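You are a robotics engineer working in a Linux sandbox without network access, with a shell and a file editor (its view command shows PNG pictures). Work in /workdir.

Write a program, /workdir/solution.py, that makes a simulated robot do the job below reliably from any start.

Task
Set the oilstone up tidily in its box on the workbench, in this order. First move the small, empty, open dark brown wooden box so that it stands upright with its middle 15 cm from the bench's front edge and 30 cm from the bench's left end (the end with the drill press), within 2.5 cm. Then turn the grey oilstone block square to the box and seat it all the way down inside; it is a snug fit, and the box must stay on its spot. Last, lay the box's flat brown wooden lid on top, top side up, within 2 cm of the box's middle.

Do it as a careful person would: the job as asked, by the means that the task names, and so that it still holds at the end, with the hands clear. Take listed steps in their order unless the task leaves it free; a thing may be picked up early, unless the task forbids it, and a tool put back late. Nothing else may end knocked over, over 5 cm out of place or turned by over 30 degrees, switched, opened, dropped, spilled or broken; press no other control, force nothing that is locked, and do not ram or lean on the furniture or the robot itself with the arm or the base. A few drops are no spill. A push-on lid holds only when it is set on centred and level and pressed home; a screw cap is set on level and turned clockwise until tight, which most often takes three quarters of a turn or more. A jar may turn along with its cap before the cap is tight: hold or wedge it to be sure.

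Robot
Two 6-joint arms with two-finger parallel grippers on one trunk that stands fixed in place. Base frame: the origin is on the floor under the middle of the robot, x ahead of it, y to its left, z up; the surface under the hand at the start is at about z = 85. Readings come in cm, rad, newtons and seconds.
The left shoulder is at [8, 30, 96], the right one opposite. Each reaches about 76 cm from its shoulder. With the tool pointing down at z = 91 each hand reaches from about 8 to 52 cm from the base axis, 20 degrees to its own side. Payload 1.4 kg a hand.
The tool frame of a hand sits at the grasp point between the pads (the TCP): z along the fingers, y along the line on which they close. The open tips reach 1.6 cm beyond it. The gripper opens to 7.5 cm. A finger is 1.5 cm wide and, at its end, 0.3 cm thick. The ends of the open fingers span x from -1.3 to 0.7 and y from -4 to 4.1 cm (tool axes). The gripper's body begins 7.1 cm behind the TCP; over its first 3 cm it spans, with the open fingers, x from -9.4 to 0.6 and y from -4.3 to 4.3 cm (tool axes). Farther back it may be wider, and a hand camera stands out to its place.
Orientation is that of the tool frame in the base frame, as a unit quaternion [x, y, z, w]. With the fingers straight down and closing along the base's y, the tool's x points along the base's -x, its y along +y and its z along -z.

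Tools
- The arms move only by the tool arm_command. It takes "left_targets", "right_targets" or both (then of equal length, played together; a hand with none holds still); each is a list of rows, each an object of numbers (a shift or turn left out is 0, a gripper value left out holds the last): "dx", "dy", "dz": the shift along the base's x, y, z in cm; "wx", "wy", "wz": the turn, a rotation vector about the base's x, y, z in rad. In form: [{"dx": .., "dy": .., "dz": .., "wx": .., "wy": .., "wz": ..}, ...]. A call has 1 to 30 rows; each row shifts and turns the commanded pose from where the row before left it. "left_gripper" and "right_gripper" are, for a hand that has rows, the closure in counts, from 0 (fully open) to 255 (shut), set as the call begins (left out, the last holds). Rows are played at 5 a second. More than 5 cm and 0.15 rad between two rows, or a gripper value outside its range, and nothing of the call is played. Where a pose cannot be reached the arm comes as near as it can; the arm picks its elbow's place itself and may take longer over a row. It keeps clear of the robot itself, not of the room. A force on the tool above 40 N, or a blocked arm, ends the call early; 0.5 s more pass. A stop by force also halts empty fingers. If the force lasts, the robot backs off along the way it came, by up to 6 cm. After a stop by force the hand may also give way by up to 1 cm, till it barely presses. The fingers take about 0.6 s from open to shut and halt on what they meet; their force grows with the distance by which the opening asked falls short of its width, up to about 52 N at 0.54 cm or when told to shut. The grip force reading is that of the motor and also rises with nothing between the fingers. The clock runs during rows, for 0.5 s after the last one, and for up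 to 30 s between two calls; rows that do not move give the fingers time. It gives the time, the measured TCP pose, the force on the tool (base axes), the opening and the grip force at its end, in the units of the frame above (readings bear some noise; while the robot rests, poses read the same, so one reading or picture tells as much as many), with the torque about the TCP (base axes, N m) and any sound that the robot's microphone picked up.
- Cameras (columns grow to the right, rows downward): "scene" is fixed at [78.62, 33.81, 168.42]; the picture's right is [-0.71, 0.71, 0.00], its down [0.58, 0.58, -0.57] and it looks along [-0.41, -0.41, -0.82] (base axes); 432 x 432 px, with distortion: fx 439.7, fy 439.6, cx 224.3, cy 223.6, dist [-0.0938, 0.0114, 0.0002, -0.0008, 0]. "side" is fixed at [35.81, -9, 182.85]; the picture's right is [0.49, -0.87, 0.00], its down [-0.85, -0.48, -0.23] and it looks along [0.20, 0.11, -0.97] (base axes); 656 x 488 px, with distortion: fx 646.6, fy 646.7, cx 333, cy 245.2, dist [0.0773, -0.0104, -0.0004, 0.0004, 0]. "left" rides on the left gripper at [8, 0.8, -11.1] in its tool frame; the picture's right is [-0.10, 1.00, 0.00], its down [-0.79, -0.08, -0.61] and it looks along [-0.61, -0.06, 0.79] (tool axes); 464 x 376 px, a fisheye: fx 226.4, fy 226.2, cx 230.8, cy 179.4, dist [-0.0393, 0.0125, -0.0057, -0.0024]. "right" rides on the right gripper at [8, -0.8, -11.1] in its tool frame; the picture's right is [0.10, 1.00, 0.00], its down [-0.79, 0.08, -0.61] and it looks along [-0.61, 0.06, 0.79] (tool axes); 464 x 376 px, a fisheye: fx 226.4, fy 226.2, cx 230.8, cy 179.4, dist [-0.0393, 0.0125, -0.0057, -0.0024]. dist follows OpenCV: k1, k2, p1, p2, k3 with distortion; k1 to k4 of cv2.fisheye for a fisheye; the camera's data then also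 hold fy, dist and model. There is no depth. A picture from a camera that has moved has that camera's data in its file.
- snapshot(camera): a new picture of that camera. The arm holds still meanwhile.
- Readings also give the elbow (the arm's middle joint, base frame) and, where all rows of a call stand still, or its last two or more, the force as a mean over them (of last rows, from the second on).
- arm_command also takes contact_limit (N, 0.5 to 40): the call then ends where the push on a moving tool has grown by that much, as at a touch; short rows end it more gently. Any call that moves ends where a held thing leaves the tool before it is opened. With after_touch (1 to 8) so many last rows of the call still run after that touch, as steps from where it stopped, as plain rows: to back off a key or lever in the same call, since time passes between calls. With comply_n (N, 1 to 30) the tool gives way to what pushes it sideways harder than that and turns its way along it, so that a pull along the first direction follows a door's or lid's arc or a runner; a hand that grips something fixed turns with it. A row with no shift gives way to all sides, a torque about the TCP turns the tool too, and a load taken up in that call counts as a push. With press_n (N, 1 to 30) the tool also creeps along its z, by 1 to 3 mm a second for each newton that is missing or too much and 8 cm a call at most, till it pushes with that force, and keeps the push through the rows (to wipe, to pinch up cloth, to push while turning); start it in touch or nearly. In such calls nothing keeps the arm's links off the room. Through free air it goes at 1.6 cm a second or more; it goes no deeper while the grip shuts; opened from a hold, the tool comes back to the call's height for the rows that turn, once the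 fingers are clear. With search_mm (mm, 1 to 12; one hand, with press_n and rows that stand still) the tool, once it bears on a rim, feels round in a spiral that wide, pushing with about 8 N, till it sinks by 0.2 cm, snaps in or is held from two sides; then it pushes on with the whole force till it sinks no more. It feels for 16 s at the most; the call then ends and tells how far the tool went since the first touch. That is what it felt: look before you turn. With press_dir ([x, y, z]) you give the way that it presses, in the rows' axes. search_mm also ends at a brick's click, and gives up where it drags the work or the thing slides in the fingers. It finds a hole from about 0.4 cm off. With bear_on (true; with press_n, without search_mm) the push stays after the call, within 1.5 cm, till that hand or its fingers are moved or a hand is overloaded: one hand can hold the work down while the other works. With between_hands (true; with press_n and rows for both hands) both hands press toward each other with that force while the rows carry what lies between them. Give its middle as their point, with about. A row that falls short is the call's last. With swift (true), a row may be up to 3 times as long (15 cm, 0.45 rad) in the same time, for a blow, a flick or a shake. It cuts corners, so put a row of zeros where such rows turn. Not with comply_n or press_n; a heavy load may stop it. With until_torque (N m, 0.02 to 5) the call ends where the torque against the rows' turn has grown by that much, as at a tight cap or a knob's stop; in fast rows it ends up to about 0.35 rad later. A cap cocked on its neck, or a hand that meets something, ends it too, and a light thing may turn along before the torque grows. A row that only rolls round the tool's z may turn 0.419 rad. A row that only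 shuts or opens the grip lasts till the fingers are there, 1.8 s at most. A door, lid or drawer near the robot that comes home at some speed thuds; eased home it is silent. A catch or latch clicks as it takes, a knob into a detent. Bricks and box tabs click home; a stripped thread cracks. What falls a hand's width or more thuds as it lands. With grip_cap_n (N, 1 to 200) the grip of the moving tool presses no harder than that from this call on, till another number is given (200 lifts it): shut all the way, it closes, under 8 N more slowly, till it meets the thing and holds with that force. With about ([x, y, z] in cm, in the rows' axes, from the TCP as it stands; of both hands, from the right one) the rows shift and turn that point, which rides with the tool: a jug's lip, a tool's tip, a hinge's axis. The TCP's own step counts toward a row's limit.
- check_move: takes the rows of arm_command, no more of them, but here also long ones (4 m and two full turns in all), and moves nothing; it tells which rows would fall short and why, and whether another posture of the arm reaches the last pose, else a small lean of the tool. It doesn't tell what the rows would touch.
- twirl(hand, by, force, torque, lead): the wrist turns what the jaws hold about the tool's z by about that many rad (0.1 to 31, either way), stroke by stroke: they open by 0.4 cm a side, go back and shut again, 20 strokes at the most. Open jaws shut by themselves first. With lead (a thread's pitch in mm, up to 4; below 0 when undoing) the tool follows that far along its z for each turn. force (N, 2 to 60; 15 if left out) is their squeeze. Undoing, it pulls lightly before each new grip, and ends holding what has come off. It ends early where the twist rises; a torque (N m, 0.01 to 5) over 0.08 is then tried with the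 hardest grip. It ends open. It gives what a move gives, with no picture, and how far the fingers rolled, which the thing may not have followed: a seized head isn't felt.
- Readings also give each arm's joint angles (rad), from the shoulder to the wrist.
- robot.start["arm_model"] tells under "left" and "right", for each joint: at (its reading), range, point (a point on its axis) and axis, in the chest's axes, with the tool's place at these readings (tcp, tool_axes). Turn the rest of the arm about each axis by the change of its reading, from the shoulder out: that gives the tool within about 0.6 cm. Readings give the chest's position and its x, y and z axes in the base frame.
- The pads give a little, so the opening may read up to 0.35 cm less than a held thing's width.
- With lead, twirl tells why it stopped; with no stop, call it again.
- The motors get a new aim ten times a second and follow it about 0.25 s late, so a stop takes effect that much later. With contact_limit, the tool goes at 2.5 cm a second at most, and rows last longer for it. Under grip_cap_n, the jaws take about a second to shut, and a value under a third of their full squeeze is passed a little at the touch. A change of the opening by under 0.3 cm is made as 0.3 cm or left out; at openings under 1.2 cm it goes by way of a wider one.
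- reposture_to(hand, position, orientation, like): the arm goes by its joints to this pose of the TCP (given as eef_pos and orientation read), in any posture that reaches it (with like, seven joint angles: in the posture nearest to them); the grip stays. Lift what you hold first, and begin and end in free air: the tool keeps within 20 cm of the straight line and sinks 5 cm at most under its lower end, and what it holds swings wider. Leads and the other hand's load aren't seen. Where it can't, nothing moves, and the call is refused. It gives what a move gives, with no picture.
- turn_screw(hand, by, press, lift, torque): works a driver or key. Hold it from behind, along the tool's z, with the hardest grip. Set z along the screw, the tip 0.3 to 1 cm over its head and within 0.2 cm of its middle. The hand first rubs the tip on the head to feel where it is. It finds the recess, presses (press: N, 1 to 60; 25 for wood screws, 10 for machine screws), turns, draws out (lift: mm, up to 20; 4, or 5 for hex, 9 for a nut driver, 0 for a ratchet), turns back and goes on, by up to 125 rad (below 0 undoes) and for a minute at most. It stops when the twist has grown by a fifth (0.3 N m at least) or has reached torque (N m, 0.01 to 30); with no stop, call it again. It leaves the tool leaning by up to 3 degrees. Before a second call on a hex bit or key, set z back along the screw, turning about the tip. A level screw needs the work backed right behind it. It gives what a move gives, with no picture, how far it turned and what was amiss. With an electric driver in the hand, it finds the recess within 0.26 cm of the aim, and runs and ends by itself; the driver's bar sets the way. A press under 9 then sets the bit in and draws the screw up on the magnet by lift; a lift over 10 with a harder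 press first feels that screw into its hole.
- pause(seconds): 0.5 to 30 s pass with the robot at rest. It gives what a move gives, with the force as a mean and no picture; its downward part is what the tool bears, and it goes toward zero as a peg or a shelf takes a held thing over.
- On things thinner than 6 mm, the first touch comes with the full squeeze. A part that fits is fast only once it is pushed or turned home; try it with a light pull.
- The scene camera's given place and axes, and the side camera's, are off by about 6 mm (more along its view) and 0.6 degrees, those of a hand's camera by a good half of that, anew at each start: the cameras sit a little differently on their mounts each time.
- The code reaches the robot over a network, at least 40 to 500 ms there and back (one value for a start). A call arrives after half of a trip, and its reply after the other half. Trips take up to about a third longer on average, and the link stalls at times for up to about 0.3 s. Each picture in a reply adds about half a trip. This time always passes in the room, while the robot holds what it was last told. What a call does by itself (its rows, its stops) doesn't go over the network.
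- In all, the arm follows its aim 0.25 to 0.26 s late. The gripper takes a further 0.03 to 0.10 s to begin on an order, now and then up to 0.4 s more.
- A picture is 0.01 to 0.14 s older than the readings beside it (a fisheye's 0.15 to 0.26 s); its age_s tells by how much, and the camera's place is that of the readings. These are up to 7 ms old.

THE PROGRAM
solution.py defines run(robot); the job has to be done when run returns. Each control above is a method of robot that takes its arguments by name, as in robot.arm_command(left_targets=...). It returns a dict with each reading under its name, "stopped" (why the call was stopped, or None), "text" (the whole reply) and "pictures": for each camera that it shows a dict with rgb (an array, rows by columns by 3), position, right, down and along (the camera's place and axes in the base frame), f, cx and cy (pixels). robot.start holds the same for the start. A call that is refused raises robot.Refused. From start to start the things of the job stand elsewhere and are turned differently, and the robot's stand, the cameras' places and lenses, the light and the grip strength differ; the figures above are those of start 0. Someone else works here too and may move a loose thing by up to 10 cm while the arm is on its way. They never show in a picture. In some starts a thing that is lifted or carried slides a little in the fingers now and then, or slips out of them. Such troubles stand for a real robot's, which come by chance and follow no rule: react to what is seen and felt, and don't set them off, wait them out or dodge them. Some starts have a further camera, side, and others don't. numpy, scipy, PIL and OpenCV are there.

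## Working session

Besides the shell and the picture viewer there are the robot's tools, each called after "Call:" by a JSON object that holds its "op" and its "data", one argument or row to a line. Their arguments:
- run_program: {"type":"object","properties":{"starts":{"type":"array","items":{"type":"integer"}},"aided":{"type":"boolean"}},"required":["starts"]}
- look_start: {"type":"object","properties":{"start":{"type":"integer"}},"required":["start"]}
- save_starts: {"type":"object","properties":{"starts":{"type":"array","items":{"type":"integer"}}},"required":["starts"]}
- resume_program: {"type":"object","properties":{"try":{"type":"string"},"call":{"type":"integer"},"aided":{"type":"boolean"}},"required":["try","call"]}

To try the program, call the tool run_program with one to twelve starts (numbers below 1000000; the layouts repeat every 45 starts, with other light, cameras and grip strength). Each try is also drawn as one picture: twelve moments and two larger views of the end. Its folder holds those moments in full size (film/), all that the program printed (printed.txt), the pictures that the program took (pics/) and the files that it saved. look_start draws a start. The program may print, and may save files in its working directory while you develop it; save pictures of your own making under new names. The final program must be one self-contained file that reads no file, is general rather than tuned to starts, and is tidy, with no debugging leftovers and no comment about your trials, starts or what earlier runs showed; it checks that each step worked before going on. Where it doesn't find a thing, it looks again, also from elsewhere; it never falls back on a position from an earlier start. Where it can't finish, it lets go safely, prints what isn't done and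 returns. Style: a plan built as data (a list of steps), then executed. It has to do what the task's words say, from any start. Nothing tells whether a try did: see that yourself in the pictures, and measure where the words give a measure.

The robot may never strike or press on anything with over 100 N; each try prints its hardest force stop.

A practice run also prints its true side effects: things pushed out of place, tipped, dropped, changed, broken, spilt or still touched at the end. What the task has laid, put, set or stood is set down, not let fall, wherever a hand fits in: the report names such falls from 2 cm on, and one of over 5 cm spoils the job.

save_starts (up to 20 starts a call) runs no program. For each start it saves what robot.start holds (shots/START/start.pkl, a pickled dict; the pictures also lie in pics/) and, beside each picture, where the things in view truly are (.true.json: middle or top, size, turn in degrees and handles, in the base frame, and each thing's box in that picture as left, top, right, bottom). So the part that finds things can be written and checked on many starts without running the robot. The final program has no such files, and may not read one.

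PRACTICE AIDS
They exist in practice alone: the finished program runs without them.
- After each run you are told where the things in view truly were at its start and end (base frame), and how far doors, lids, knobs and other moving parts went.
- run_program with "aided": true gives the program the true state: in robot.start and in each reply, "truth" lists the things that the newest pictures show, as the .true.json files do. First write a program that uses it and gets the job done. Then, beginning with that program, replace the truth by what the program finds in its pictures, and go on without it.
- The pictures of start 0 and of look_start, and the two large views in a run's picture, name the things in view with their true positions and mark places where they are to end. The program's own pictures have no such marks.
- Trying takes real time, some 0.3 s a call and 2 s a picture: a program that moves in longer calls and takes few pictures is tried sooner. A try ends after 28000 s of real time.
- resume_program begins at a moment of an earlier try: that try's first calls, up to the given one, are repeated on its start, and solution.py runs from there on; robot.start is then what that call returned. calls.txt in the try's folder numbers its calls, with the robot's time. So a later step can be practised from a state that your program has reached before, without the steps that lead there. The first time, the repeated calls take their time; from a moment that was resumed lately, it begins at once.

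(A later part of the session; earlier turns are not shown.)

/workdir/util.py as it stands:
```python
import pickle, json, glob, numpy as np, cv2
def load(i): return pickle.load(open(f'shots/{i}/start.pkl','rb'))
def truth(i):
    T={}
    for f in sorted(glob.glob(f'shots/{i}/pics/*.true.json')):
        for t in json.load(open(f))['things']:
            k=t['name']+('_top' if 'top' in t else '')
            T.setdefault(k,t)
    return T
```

View /workdir/v/scene_a.png

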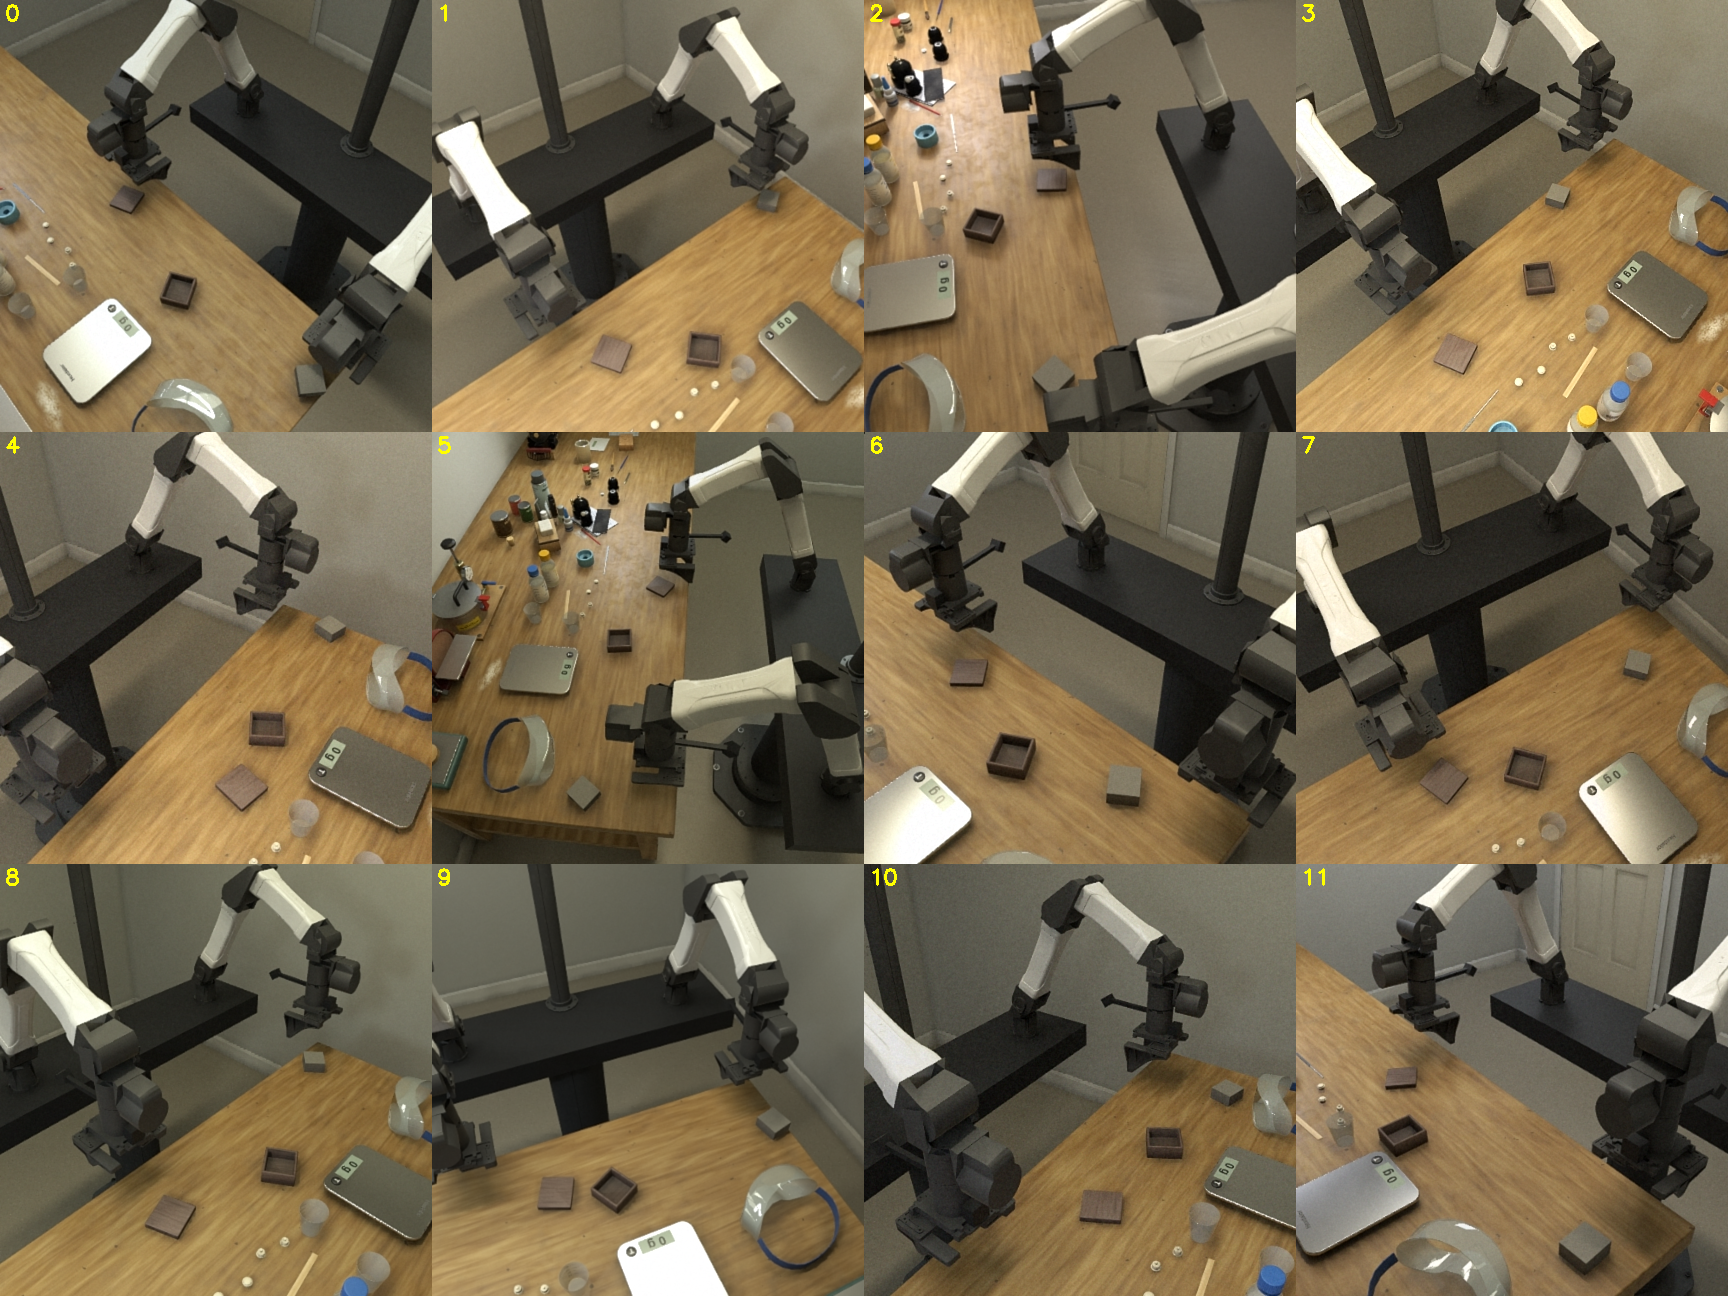

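View /workdir/v/scene_b.png

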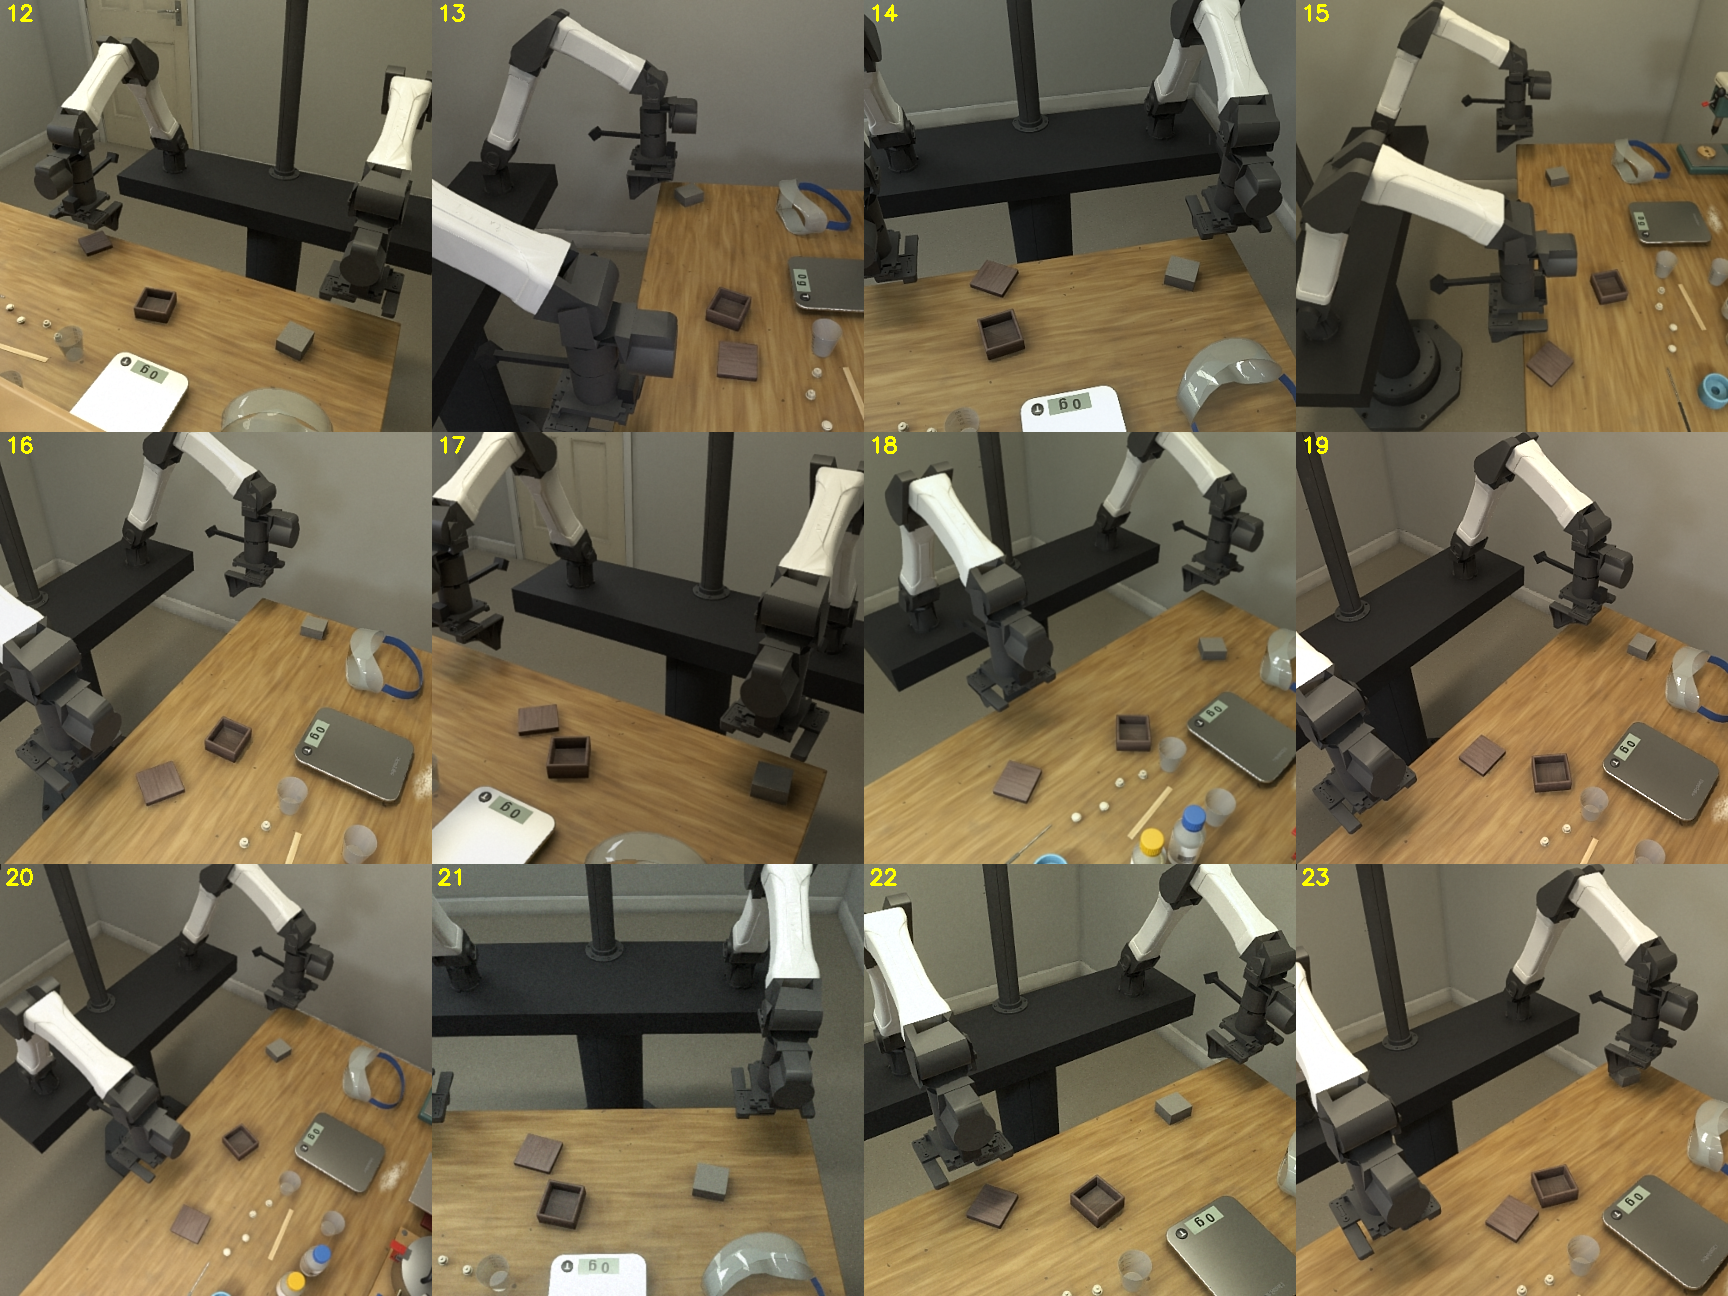

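```bash
cd /workdir; python3 -c "
from util import *
ims=[]
for i in range(0,12):
    im=load(i)['pictures']['side']['rgb'][:,:,::-1].copy()
    print(im.shape, load(i)['pictures']['scene']['rgb'].shape, load(i)['pictures']['left']['rgb'].shape, load(i)['pictures']['side']['f'],load(i)['pictures']['scene']['f'],load(i)['pictures']['left']['f'])
    cv2.putText(im,str(i),(5,20),0,0.7,(0,255,255),2); ims.append(cv2.resize(im,(656,488)))
cv2.imwrite(f'v/side_a.png',np.vstack([np.hstack(ims[r*3:r*3+3]) for r in range(4)]))
rows=[]
for i in (0,3,6,14):
    s=load(i); row=[]
    for cam in ('scene','side'):
      th=json.load(open(f'shots/{i}/pics/000_{cam}.true.json'))['things']
      for n in ('oilstone box','oilstone','oilstone box lid'):
        t=[t for t in th if t['name']==n and 'box' in t]
        if not t: row.append(np.zeros((300,300,3),np.uint8)); continue
        b=t[0]['box']; c=((b[0]+b[2])/2,(b[1]+b[3])/2)
        row.append(cv2.resize(cv2.getRectSubPix(s['pictures'][cam]['rgb'][:,:,::-1].copy(),(60,60),c),(300,300),interpolation=cv2.INTER_CUBIC))
    rows.append(np.hstack(row))
cv2.imwrite('v/crops.png',np.vstack(rows))
"
```

```text
(488, 656, 3) (432, 432, 3) (376, 464, 3) 646.6 439.7 226.4
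(488, 656, 3) (432, 432, 3) (376, 464, 3) 646.6 410.7 226.4
(488, 656, 3) (432, 432, 3) (376, 464, 3) 646.6 487.0 226.4
(488, 656, 3) (432, 432, 3) (376, 464, 3) 515.4 417.3 226.4
(488, 656, 3) (432, 432, 3) (376, 464, 3) 541.0 477.9 226.4
(488, 656, 3) (432, 432, 3) (376, 464, 3) 507.5 384.0 226.4
(488, 656, 3) (432, 432, 3) (376, 464, 3) 628.7 529.4 226.4
(488, 656, 3) (432, 432, 3) (376, 464, 3) 646.6 454.8 226.4
(488, 656, 3) (432, 432, 3) (376, 464, 3) 569.0 435.2 226.4
(488, 656, 3) (432, 432, 3) (376, 464, 3) 646.6 443.7 226.4
(488, 656, 3) (432, 432, 3) (376, 464, 3) 581.1 488.3 226.4
(488, 656, 3) (432, 432, 3) (376, 464, 3) 464.7 507.9 226.4
```

View /workdir/v/side_a.png

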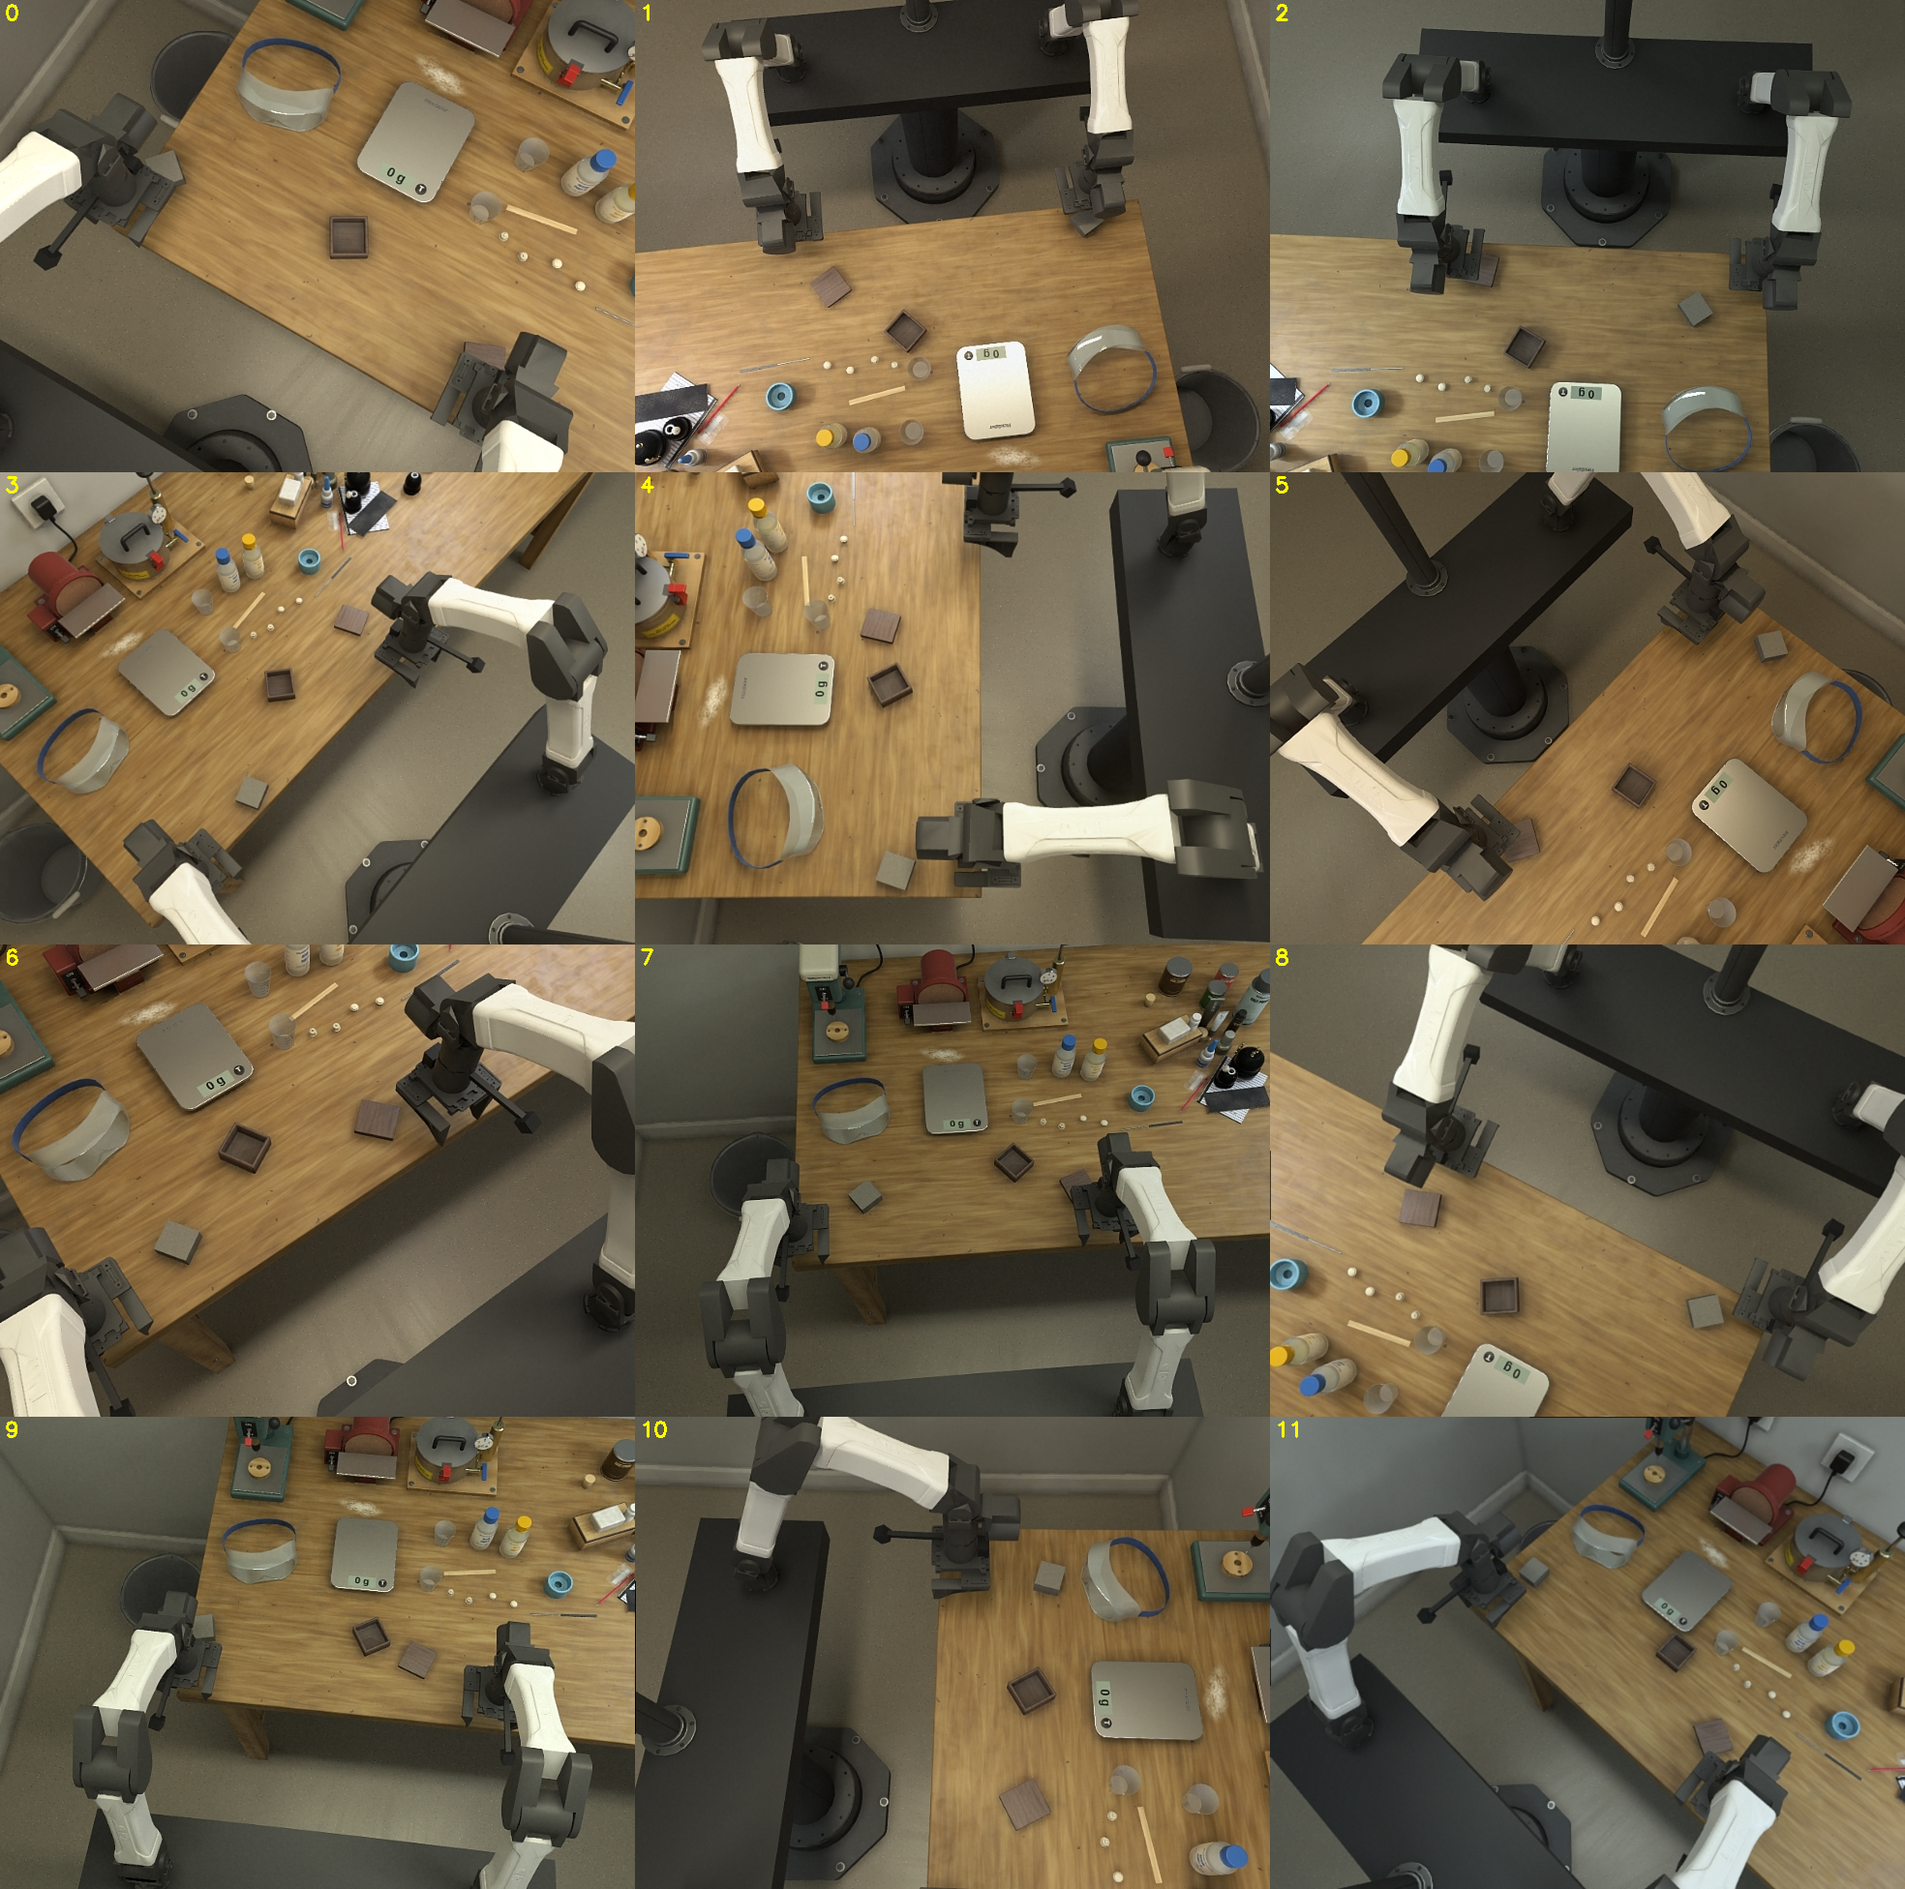

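View /workdir/v/crops.png

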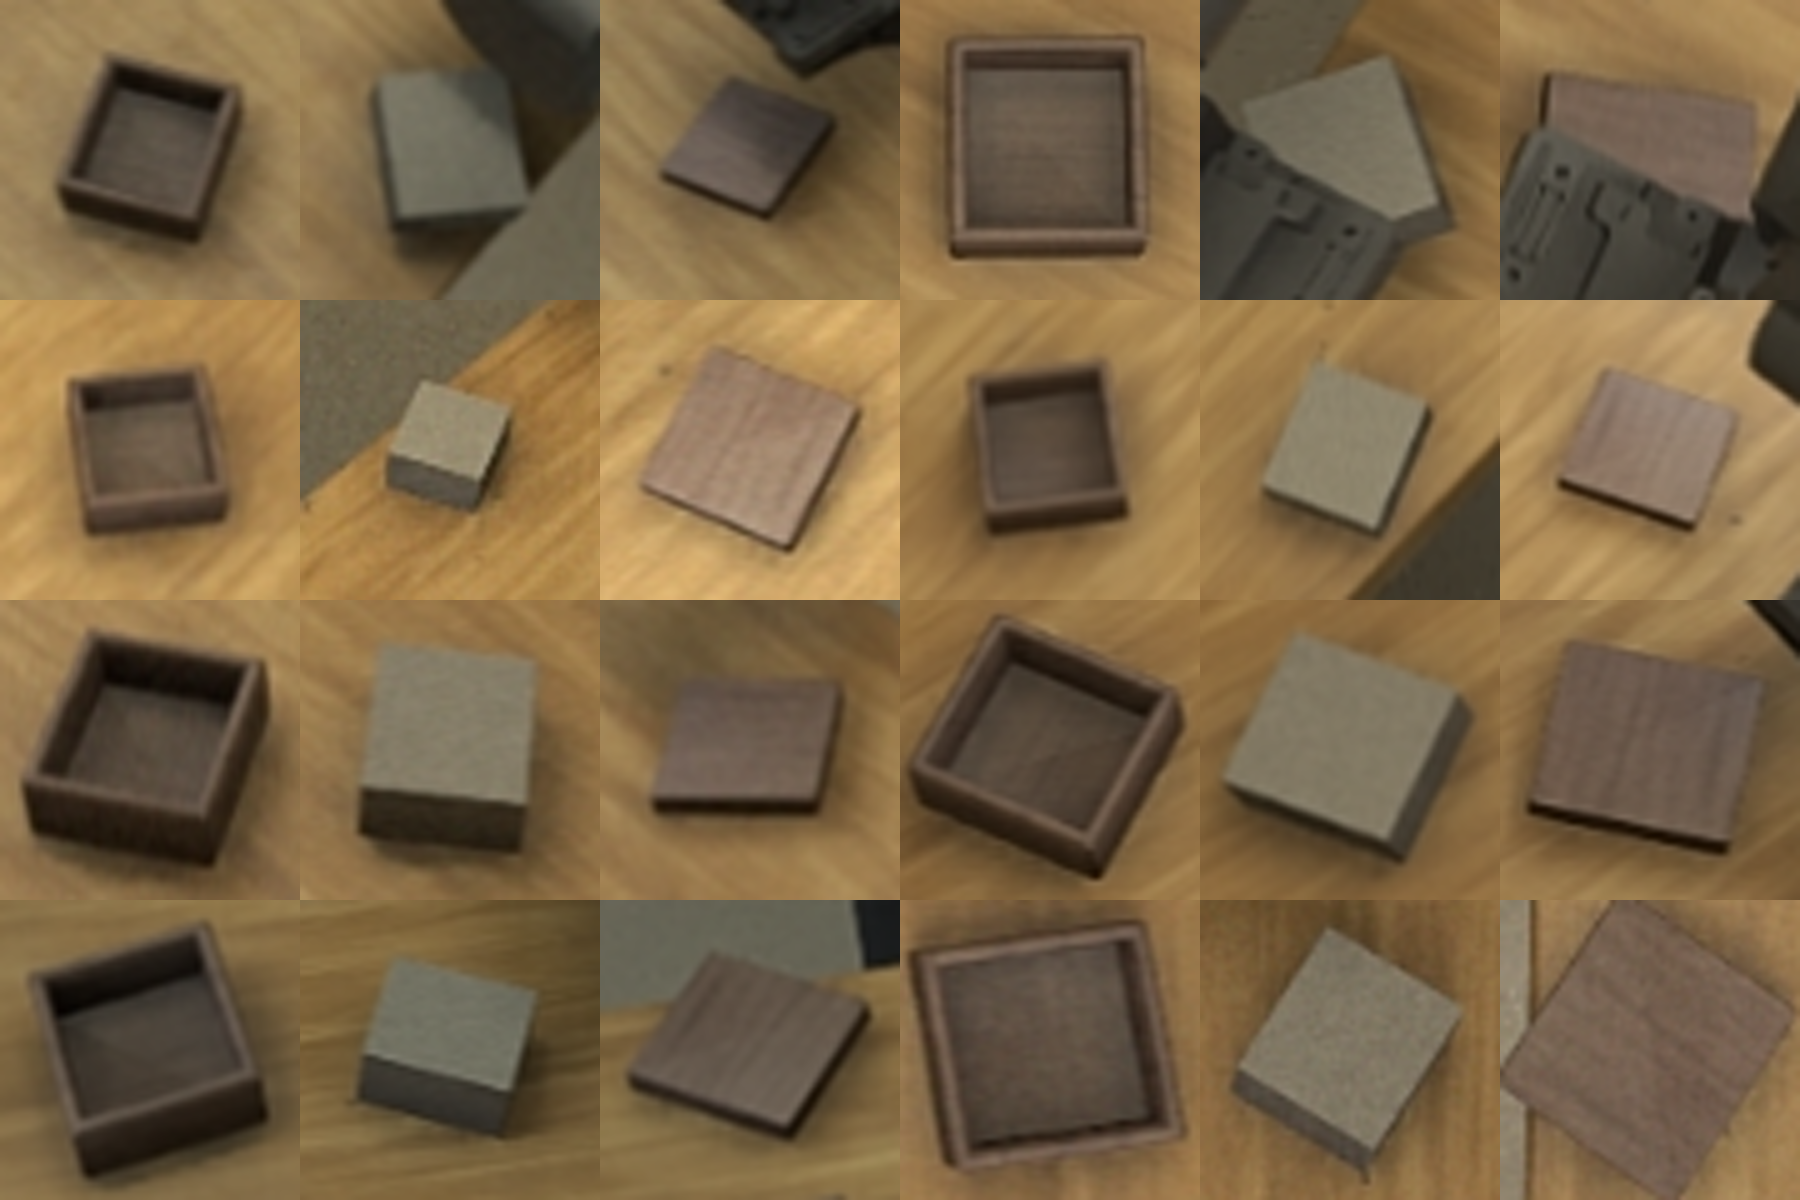

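```bash
cd /workdir; cat > kin.py <<'E'
import numpy as np
from scipy.spatial.transform import Rotation as Rot
IDX=[0,1,3,4,5,6]
class Kin:
    def __init__(s,m,chest=(0,0,96.)):
        s.at=np.array(m['at'])[IDX]; s.rng=np.array(m['range'])[IDX]
        s.pt=np.array(m['point'])[IDX]+chest; s.ax=np.array(m['axis'])[IDX]; s.ax/=np.linalg.norm(s.ax,axis=1)[:,None]
        s.p0=np.array(m['tcp'])+chest; s.R0=Rot.from_matrix(np.array(m['tool_axes']).T).as_matrix()
    def fk(s,q,jac=False):
        R=np.eye(3); t=np.zeros(3); A=[];P=[]
        for a,p,d in zip(s.ax,s.pt,q-s.at):
            A.append(R@a); P.append(R@p+t)
            K=np.array([[0,-a[2],a[1]],[a[2],0,-a[0]],[-a[1],a[0],0]])
            r=np.eye(3)+np.sin(d)*K+(1-np.cos(d))*K@K
            t=t+R@(p-r@p); R=R@r
        p=R@s.p0+t
        if jac:
            A=np.array(A);P=np.array(P)
            return p,R@s.R0,np.vstack([np.cross(A,p-P).T,A.T])
        return p,R@s.R0
    def ik(s,p,R,q=None,n=60):
        q=s.at.copy() if q is None else q.copy()
        W=np.array([1,1,1,20,20,20.])
        for _ in range(n):
            pp,RR,J=s.fk(q,True)
            e=np.r_[p-pp,Rot.from_matrix(R@RR.T).as_rotvec()]*W
            if np.linalg.norm(e)<0.01: break
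            J=J*W[:,None]
            dq=np.linalg.solve(J.T@J+0.5*np.eye(6),J.T@e)
            dq*=min(1,0.3/np.abs(dq).max())
            q=np.clip(q+dq,s.rng[:,0],s.rng[:,1])
        return q,np.linalg.norm(e)
def toolR(head,tilt):
    c,s=np.cos(tilt),np.sin(tilt)
    R=np.array([[-c,0,s],[0,1,0],[-s,0,-c]])
    return Rot.from_rotvec([0,0,head]).as_matrix()@R
E
python3 -c "
from util import *; from kin import *
s=load(0); k=Kin(s['arm_model']['left'])
print('max reach from axis at z=87.5; rows heading off radial, cols tilt')
tl=[-30,-20,-10,0,10,20,25,30,35,40,45,50]
print('    ',tl)
for h in range(0,181,15):
    row=[]
    for t in tl:
        R=toolR(np.radians(h),np.radians(t)); q=None; best=0
        for r in np.arange(35,75,0.5):
            q,e=k.ik(np.array([6+r,30,87.5]),R,q)
            if e<0.05: best=r
            elif best: break
        row.append(float(best))
    print(h,row)
print(k.ik(np.array([55,3,87.5]),toolR(np.radians(-29),np.radians(30))))
"

```

```text
max reach from axis at z=87.5; rows heading off radial, cols tilt
     [-30, -20, -10, 0, 10, 20, 25, 30, 35, 40, 45, 50]
0 [0.0, 35.0, 41.0, 46.5, 51.0, 55.0, 57.5, 59.5, 62.0, 64.0, 66.0, 68.0]
15 [0.0, 35.5, 41.5, 46.5, 51.0, 55.0, 57.0, 59.5, 61.5, 63.5, 65.5, 67.5]
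30 [0.0, 37.0, 42.5, 47.0, 51.0, 54.5, 56.5, 58.5, 60.5, 62.0, 64.0, 66.0]
45 [0.0, 39.5, 43.5, 47.5, 51.0, 54.0, 55.5, 57.0, 58.5, 60.0, 61.5, 63.0]
60 [38.5, 42.5, 45.5, 48.5, 51.0, 53.0, 54.0, 55.0, 56.0, 57.0, 58.0, 59.0]
75 [43.5, 46.0, 48.0, 49.5, 50.5, 52.0, 52.5, 53.0, 53.0, 53.5, 54.0, 54.0]
90 [49.0, 50.0, 50.5, 50.5, 50.5, 50.5, 50.0, 50.0, 49.5, 49.0, 48.0, 47.0]
105 [54.0, 53.5, 53.0, 51.5, 50.5, 48.5, 47.0, 46.0, 44.0, 0.0, 0.0, 0.0]
120 [58.5, 57.0, 55.0, 53.0, 0.0, 0.0, 0.0, 0.0, 0.0, 0.0, 0.0, 0.0]
135 [0.0, 0.0, 0.0, 0.0, 0.0, 0.0, 0.0, 0.0, 0.0, 0.0, 0.0, 0.0]
150 [0.0, 0.0, 0.0, 0.0, 0.0, 0.0, 0.0, 0.0, 0.0, 0.0, 0.0, 0.0]
165 [0.0, 0.0, 0.0, 0.0, 0.0, 0.0, 0.0, 0.0, 0.0, 0.0, 0.0, 0.0]
180 [0.0, 0.0, 0.0, 0.0, 0.0, 0.0, 0.0, 0.0, 0.0, 0.0, 0.0, 0.0]
(array([ 0.5033822 ,  0.89429534,  0.9966148 ,  0.72680683,  1.5693841 ,
       -0.00238263]), np.float64(0.008921669940721128))
```

```bash
cd /workdir
python3 -c "
from util import *; from kin import *
s=load(0); K={h:Kin(s['arm_model'][h]) for h in ('left','right')}
def mint(h,p,yaw):
    k=K[h]; rad=np.degrees(np.arctan2(p[1]-k.pt[0][1],p[0]-6)); out=[]
    for j in range(4):
        hd=yaw+90*j; off=(hd-rad+180)%360-180
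        if abs(off)>80: continue
        for t in range(0,65,5):
            if all(k.ik(np.array([p[0],p[1],z]),toolR(np.radians(hd),np.radians(t)))[1]<0.05 for z in (87,92)): out.append((int(off),t,'S' if j%2 else 'L'));break
    return out
for i in range(30):
    T=truth(i); b=T['workbench left end_top']['top']; g=(b[0]+2,b[1]-8)
    print(i,g,'goalL',mint('left',g,np.degrees(np.arctan2(g[1]-30,g[0]-6)))[:1],'goalR',mint('right',g,np.degrees(np.arctan2(g[1]+30,g[0]-6)))[:1],'| box L',mint('left',T['oilstone box']['centre'],T['oilstone box']['yaw']),'R',mint('right',T['oilstone box']['centre'],T['oilstone box']['yaw']),'| stone',mint('left',T['oilstone']['centre'],T['oilstone']['yaw']),'| lid',mint('right',T['oilstone box lid']['centre'],T['oilstone box lid']['yaw']))
"

```

```text
0 (55.0, 3.0) goalL [(0, 25, 'L')] goalR [(0, 35, 'L')] | box L [(-28, 40, 'L')] R [(0, 35, 'S')] | stone [(-39, 5, 'L'), (50, 5, 'S')] | lid [(-70, 0, 'L'), (19, 0, 'S')]
1 (60.0, 13.0) goalL [(0, 30, 'L')] goalR [(0, 55, 'L')] | box L [] R [(24, 50, 'S')] | stone [(-60, 0, 'S'), (29, 0, 'L')] | lid [(-64, 25, 'L'), (25, 20, 'S')]
2 (55.0, 3.0) goalL [(0, 25, 'L')] goalR [(0, 35, 'L')] | box L [] R [(-42, 35, 'S'), (47, 40, 'L')] | stone [(-40, 10, 'L'), (49, 10, 'S')] | lid [(-16, 0, 'S'), (73, 0, 'L')]
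3 (60.0, 13.0) goalL [(0, 30, 'L')] goalR [(0, 55, 'L')] | box L [(-4, 50, 'S')] R [(28, 40, 'L'), (-61, 60, 'S')] | stone [(43, 5, 'L'), (-46, 5, 'S')] | lid [(-68, 45, 'L'), (21, 25, 'S')]
4 (60.0, 8.0) goalL [(0, 35, 'L')] goalR [(0, 50, 'L')] | box L [(-32, 50, 'L')] R [(1, 45, 'S')] | stone [(-21, 20, 'S'), (68, 40, 'L')] | lid [(-31, 45, 'S')]
5 (55.0, 13.0) goalL [(0, 20, 'L')] goalR [(0, 50, 'L')] | box L [(-49, 55, 'L'), (40, 50, 'S')] R [(-20, 35, 'S')] | stone [(47, 25, 'L'), (-42, 25, 'S')] | lid [(53, 0, 'L'), (-36, 0, 'S')]
6 (55.0, 3.0) goalL [(0, 25, 'L')] goalR [(0, 35, 'L')] | box L [(-28, 40, 'L'), (61, 60, 'S')] R [(0, 35, 'S')] | stone [(-36, 5, 'L'), (53, 0, 'S')] | lid [(-59, 0, 'L'), (30, 0, 'S')]
7 (55.0, 3.0) goalL [(0, 25, 'L')] goalR [(0, 35, 'L')] | box L [(-10, 60, 'L')] R [(-65, 50, 'L'), (24, 30, 'S')] | stone [(-38, 15, 'S'), (51, 15, 'L')] | lid [(-71, 5, 'L'), (18, 10, 'S')]
8 (60.0, 3.0) goalL [(0, 35, 'L')] goalR [(0, 45, 'L')] | box L [] R [(13, 40, 'L')] | stone [(-40, 5, 'S'), (49, 0, 'L')] | lid [(-69, 30, 'S'), (20, 20, 'L')]
9 (55.0, 3.0) goalL [(0, 25, 'L')] goalR [(0, 35, 'L')] | box L [(-24, 45, 'L')] R [(4, 30, 'S')] | stone [(-76, 15, 'L'), (13, 10, 'S')] | lid [(51, 15, 'L'), (-38, 10, 'S')]
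10 (55.0, 13.0) goalL [(0, 20, 'L')] goalR [(0, 50, 'L')] | box L [(-36, 30, 'L'), (53, 35, 'S')] R [(-6, 45, 'S')] | stone [(-16, 25, 'L')] | lid [(6, 20, 'S')]
11 (55.0, 8.0) goalL [(0, 20, 'L')] goalR [(0, 40, 'L')] | box L [(32, 60, 'S')] R [(-22, 40, 'S')] | stone [(3, 15, 'S')] | lid [(-40, 10, 'L'), (49, 10, 'S')]
12 (55.0, 8.0) goalL [(0, 20, 'L')] goalR [(0, 40, 'L')] | box L [(-42, 50, 'S'), (47, 50, 'L')] R [(-14, 25, 'L')] | stone [(1, 10, 'S')] | lid [(-33, 0, 'L'), (56, 0, 'S')]
13 (60.0, 8.0) goalL [(0, 35, 'L')] goalR [(0, 50, 'L')] | box L [(12, 50, 'L')] R [(-44, 45, 'L'), (45, 45, 'S')] | stone [(-55, 5, 'L'), (35, 5, 'S')] | lid [(-16, 35, 'L')]
14 (55.0, 3.0) goalL [(0, 25, 'L')] goalR [(0, 35, 'L')] | box L [(-40, 55, 'L')] R [(-10, 20, 'S')] | stone [(-18, 5, 'L'), (71, 0, 'S')] | lid [(-58, 0, 'L'), (31, 0, 'S')]
15 (60.0, 3.0) goalL [(0, 35, 'L')] goalR [(0, 45, 'L')] | box L [] R [(2, 30, 'L')] | stone [(-58, 25, 'L'), (31, 20, 'S')] | lid [(-33, 0, 'L'), (56, 0, 'S')]
16 (60.0, 3.0) goalL [(0, 35, 'L')] goalR [(0, 45, 'L')] | box L [] R [(-16, 35, 'L')] | stone [(9, 30, 'S')] | lid [(-40, 15, 'L'), (49, 15, 'S')]
17 (55.0, 8.0) goalL [(0, 20, 'L')] goalR [(0, 40, 'L')] | box L [(-31, 35, 'L'), (58, 50, 'S')] R [(-2, 40, 'S')] | stone [(5, 0, 'L')] | lid [(13, 15, 'L'), (-76, 35, 'S')]
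18 (55.0, 3.0) goalL [(0, 25, 'L')] goalR [(0, 35, 'L')] | box L [] R [(33, 35, 'L'), (-56, 45, 'S')] | stone [(-22, 25, 'L'), (67, 45, 'S')] | lid [(-50, 20, 'S'), (39, 20, 'L')]
19 (55.0, 13.0) goalL [(0, 20, 'L')] goalR [(0, 50, 'L')] | box L [(-13, 50, 'L')] R [(20, 40, 'S')] | stone [(0, 20, 'L')] | lid [(-23, 10, 'L'), (66, 5, 'S')]
20 (55.0, 3.0) goalL [(0, 25, 'L')] goalR [(0, 35, 'L')] | box L [(25, 55, 'S')] R [(56, 25, 'L'), (-33, 20, 'S')] | stone [(1, 5, 'L')] | lid [(-73, 45, 'L'), (16, 20, 'S')]
21 (55.0, 8.0) goalL [(0, 20, 'L')] goalR [(0, 40, 'L')] | box L [(20, 45, 'S')] R [(52, 50, 'L'), (-37, 40, 'S')] | stone [(-1, 15, 'L')] | lid [(-42, 10, 'L'), (47, 10, 'S')]
22 (55.0, 3.0) goalL [(0, 25, 'L')] goalR [(0, 35, 'L')] | box L [] R [(-5, 20, 'S')] | stone [(24, 5, 'L'), (-65, 0, 'S')] | lid [(-54, 0, 'S'), (35, 0, 'L')]
23 (50.0, 8.0) goalL [(0, 10, 'L')] goalR [(0, 30, 'L')] | box L [(10, 35, 'L')] R [(-53, 30, 'L'), (36, 25, 'S')] | stone [(-14, 0, 'S'), (75, 0, 'L')] | lid [(-5, 15, 'L')]
24 (60.0, 3.0) goalL [(0, 35, 'L')] goalR [(0, 45, 'L')] | box L [] R [(-61, 55, 'S'), (28, 35, 'L')] | stone [(-58, 55, 'S'), (31, 40, 'L')] | lid [(34, 40, 'L'), (-55, 55, 'S')]
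25 (55.0, 13.0) goalL [(0, 20, 'L')] goalR [(0, 50, 'L')] | box L [(24, 40, 'S')] R [(-35, 40, 'S'), (54, 55, 'L')] | stone [(-57, 0, 'S'), (32, 0, 'L')] | lid [(43, 15, 'L'), (-46, 15, 'S')]
26 (50.0, 3.0) goalL [(0, 20, 'L')] goalR [(0, 25, 'L')] | box L [(-26, 30, 'L'), (63, 45, 'S')] R [(-2, 25, 'S')] | stone [(-47, 0, 'L'), (42, 0, 'S')] | lid [(-2, 10, 'S')]
27 (55.0, 13.0) goalL [(0, 20, 'L')] goalR [(0, 50, 'L')] | box L [(-35, 30, 'L'), (54, 40, 'S')] R [(-6, 45, 'S')] | stone [(-55, 15, 'L'), (34, 15, 'S')] | lid [(-1, 15, 'L')]
28 (60.0, 8.0) goalL [(0, 35, 'L')] goalR [(0, 50, 'L')] | box L [(-32, 50, 'L')] R [(0, 45, 'S')] | stone [(-10, 30, 'S')] | lid [(-31, 15, 'L'), (58, 20, 'S')]
29 (55.0, 8.0) goalL [(0, 20, 'L')] goalR [(0, 40, 'L')] | box L [(21, 60, 'L')] R [(-34, 40, 'L'), (55, 55, 'S')] | stone [(9, 25, 'L')] | lid [(27, 10, 'L'), (-62, 10, 'S')]
```

```bash
cd /workdir; cat > solution.py <<'E'
import numpy as np, pickle, os
from scipy.spatial.transform import Rotation as Rot
def toolR(head,tilt):
    c,s=np.cos(tilt),np.sin(tilt)
    return Rot.from_rotvec([0,0,head]).as_matrix()@np.array([[-c,0,s],[0,1,0],[-s,0,-c]])
LOG=[]
def run(robot):
    print(os.getcwd(), os.listdir('.'))
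    st={'r':robot.start}
    cmd={h:(np.array(robot.start[h+'_eef_pos']),Rot.from_quat(robot.start[h+'_orientation']).as_matrix()) for h in ('left','right')}
    def show(tag,h,r):
        p=np.array(r[h+'_eef_pos']);R=Rot.from_quat(r[h+'_orientation']).as_matrix()
        print(tag,r['clock'],r['stopped'],'err',np.round(p-cmd[h][0],2),np.round(np.degrees(Rot.from_matrix(R@cmd[h][1].T).as_rotvec()),1),'F',r[h+'_contact_force'],r[h+'_opening'],list(r['pictures']))
        LOG.append((tag,r))
    def go(h,p,R,tag,**kw):
        p=np.array(p,float); d=p-cmd[h][0]; w=Rot.from_matrix(R@cmd[h][1].T).as_rotvec()
        n=int(max(1,np.ceil(np.linalg.norm(d)/3),np.ceil(np.linalg.norm(w)/0.12)))
        row=dict(zip(('dx','dy','dz','wx','wy','wz'),map(float,np.r_[d,w]/n)))
        r=robot.arm_command(**{h+'_targets':[row]*n},**kw); cmd[h]=(p,R); show(tag,h,r); return r
    def snap(c,tag):
        r=robot.snapshot(camera=c); LOG.append((tag,r)); return r
    T={t['name']:t for t in robot.start['truth'] if 'centre' in t}
    r=go('left',[36,30,98],toolR(0,0),'up'); print(r['text'])
    go('right',[36,-30,98],toolR(0,0),'up')
    r=snap('scene','scene'); print(r['text'])
    b=np.array(T['oilstone box']['centre']); yaw=np.radians(T['oilstone box']['yaw'])
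    R=toolR(yaw,np.radians(40))
    go('left',[b[0]-3,b[1]+5,97],R,'hover'); snap('left','h97'); snap('scene','h97'); snap('side','h97')
    go('left',[b[0],b[1],92],R,'hover'); snap('left','h92'); snap('scene','h92'); snap('side','h92')
    print(robot.check_move(left_targets=[{'dx':10.0}])['text'])
    for k in range(3): go('left',cmd['left'][0],R,'zero')
    for ax in range(3):
        for s in (1,1,1,1,1,-1,-1,-1,-1,-1):
            d=np.zeros(3); d[ax]=0.15*s
            go('left',cmd['left'][0]+d,R,f'step{ax}{s}')
    snap('left','h92b')
    s=np.array(T['oilstone']['centre'])
    R=toolR(np.radians(-40),np.radians(20))
    go('left',[s[0]-2,s[1]-2,97],R,'hover'); snap('left','s97')
    go('left',[s[0],s[1],92],R,'hover'); snap('left','s92'); snap('scene','s92')
    go('left',[s[0],s[1],92],R,'shut',left_gripper=255); go('left',[s[0],s[1],92],R,'shut'); snap('left','shut')
    pickle.dump(LOG,open('log.pkl','wb'))
E
```

```text
(no output)
```

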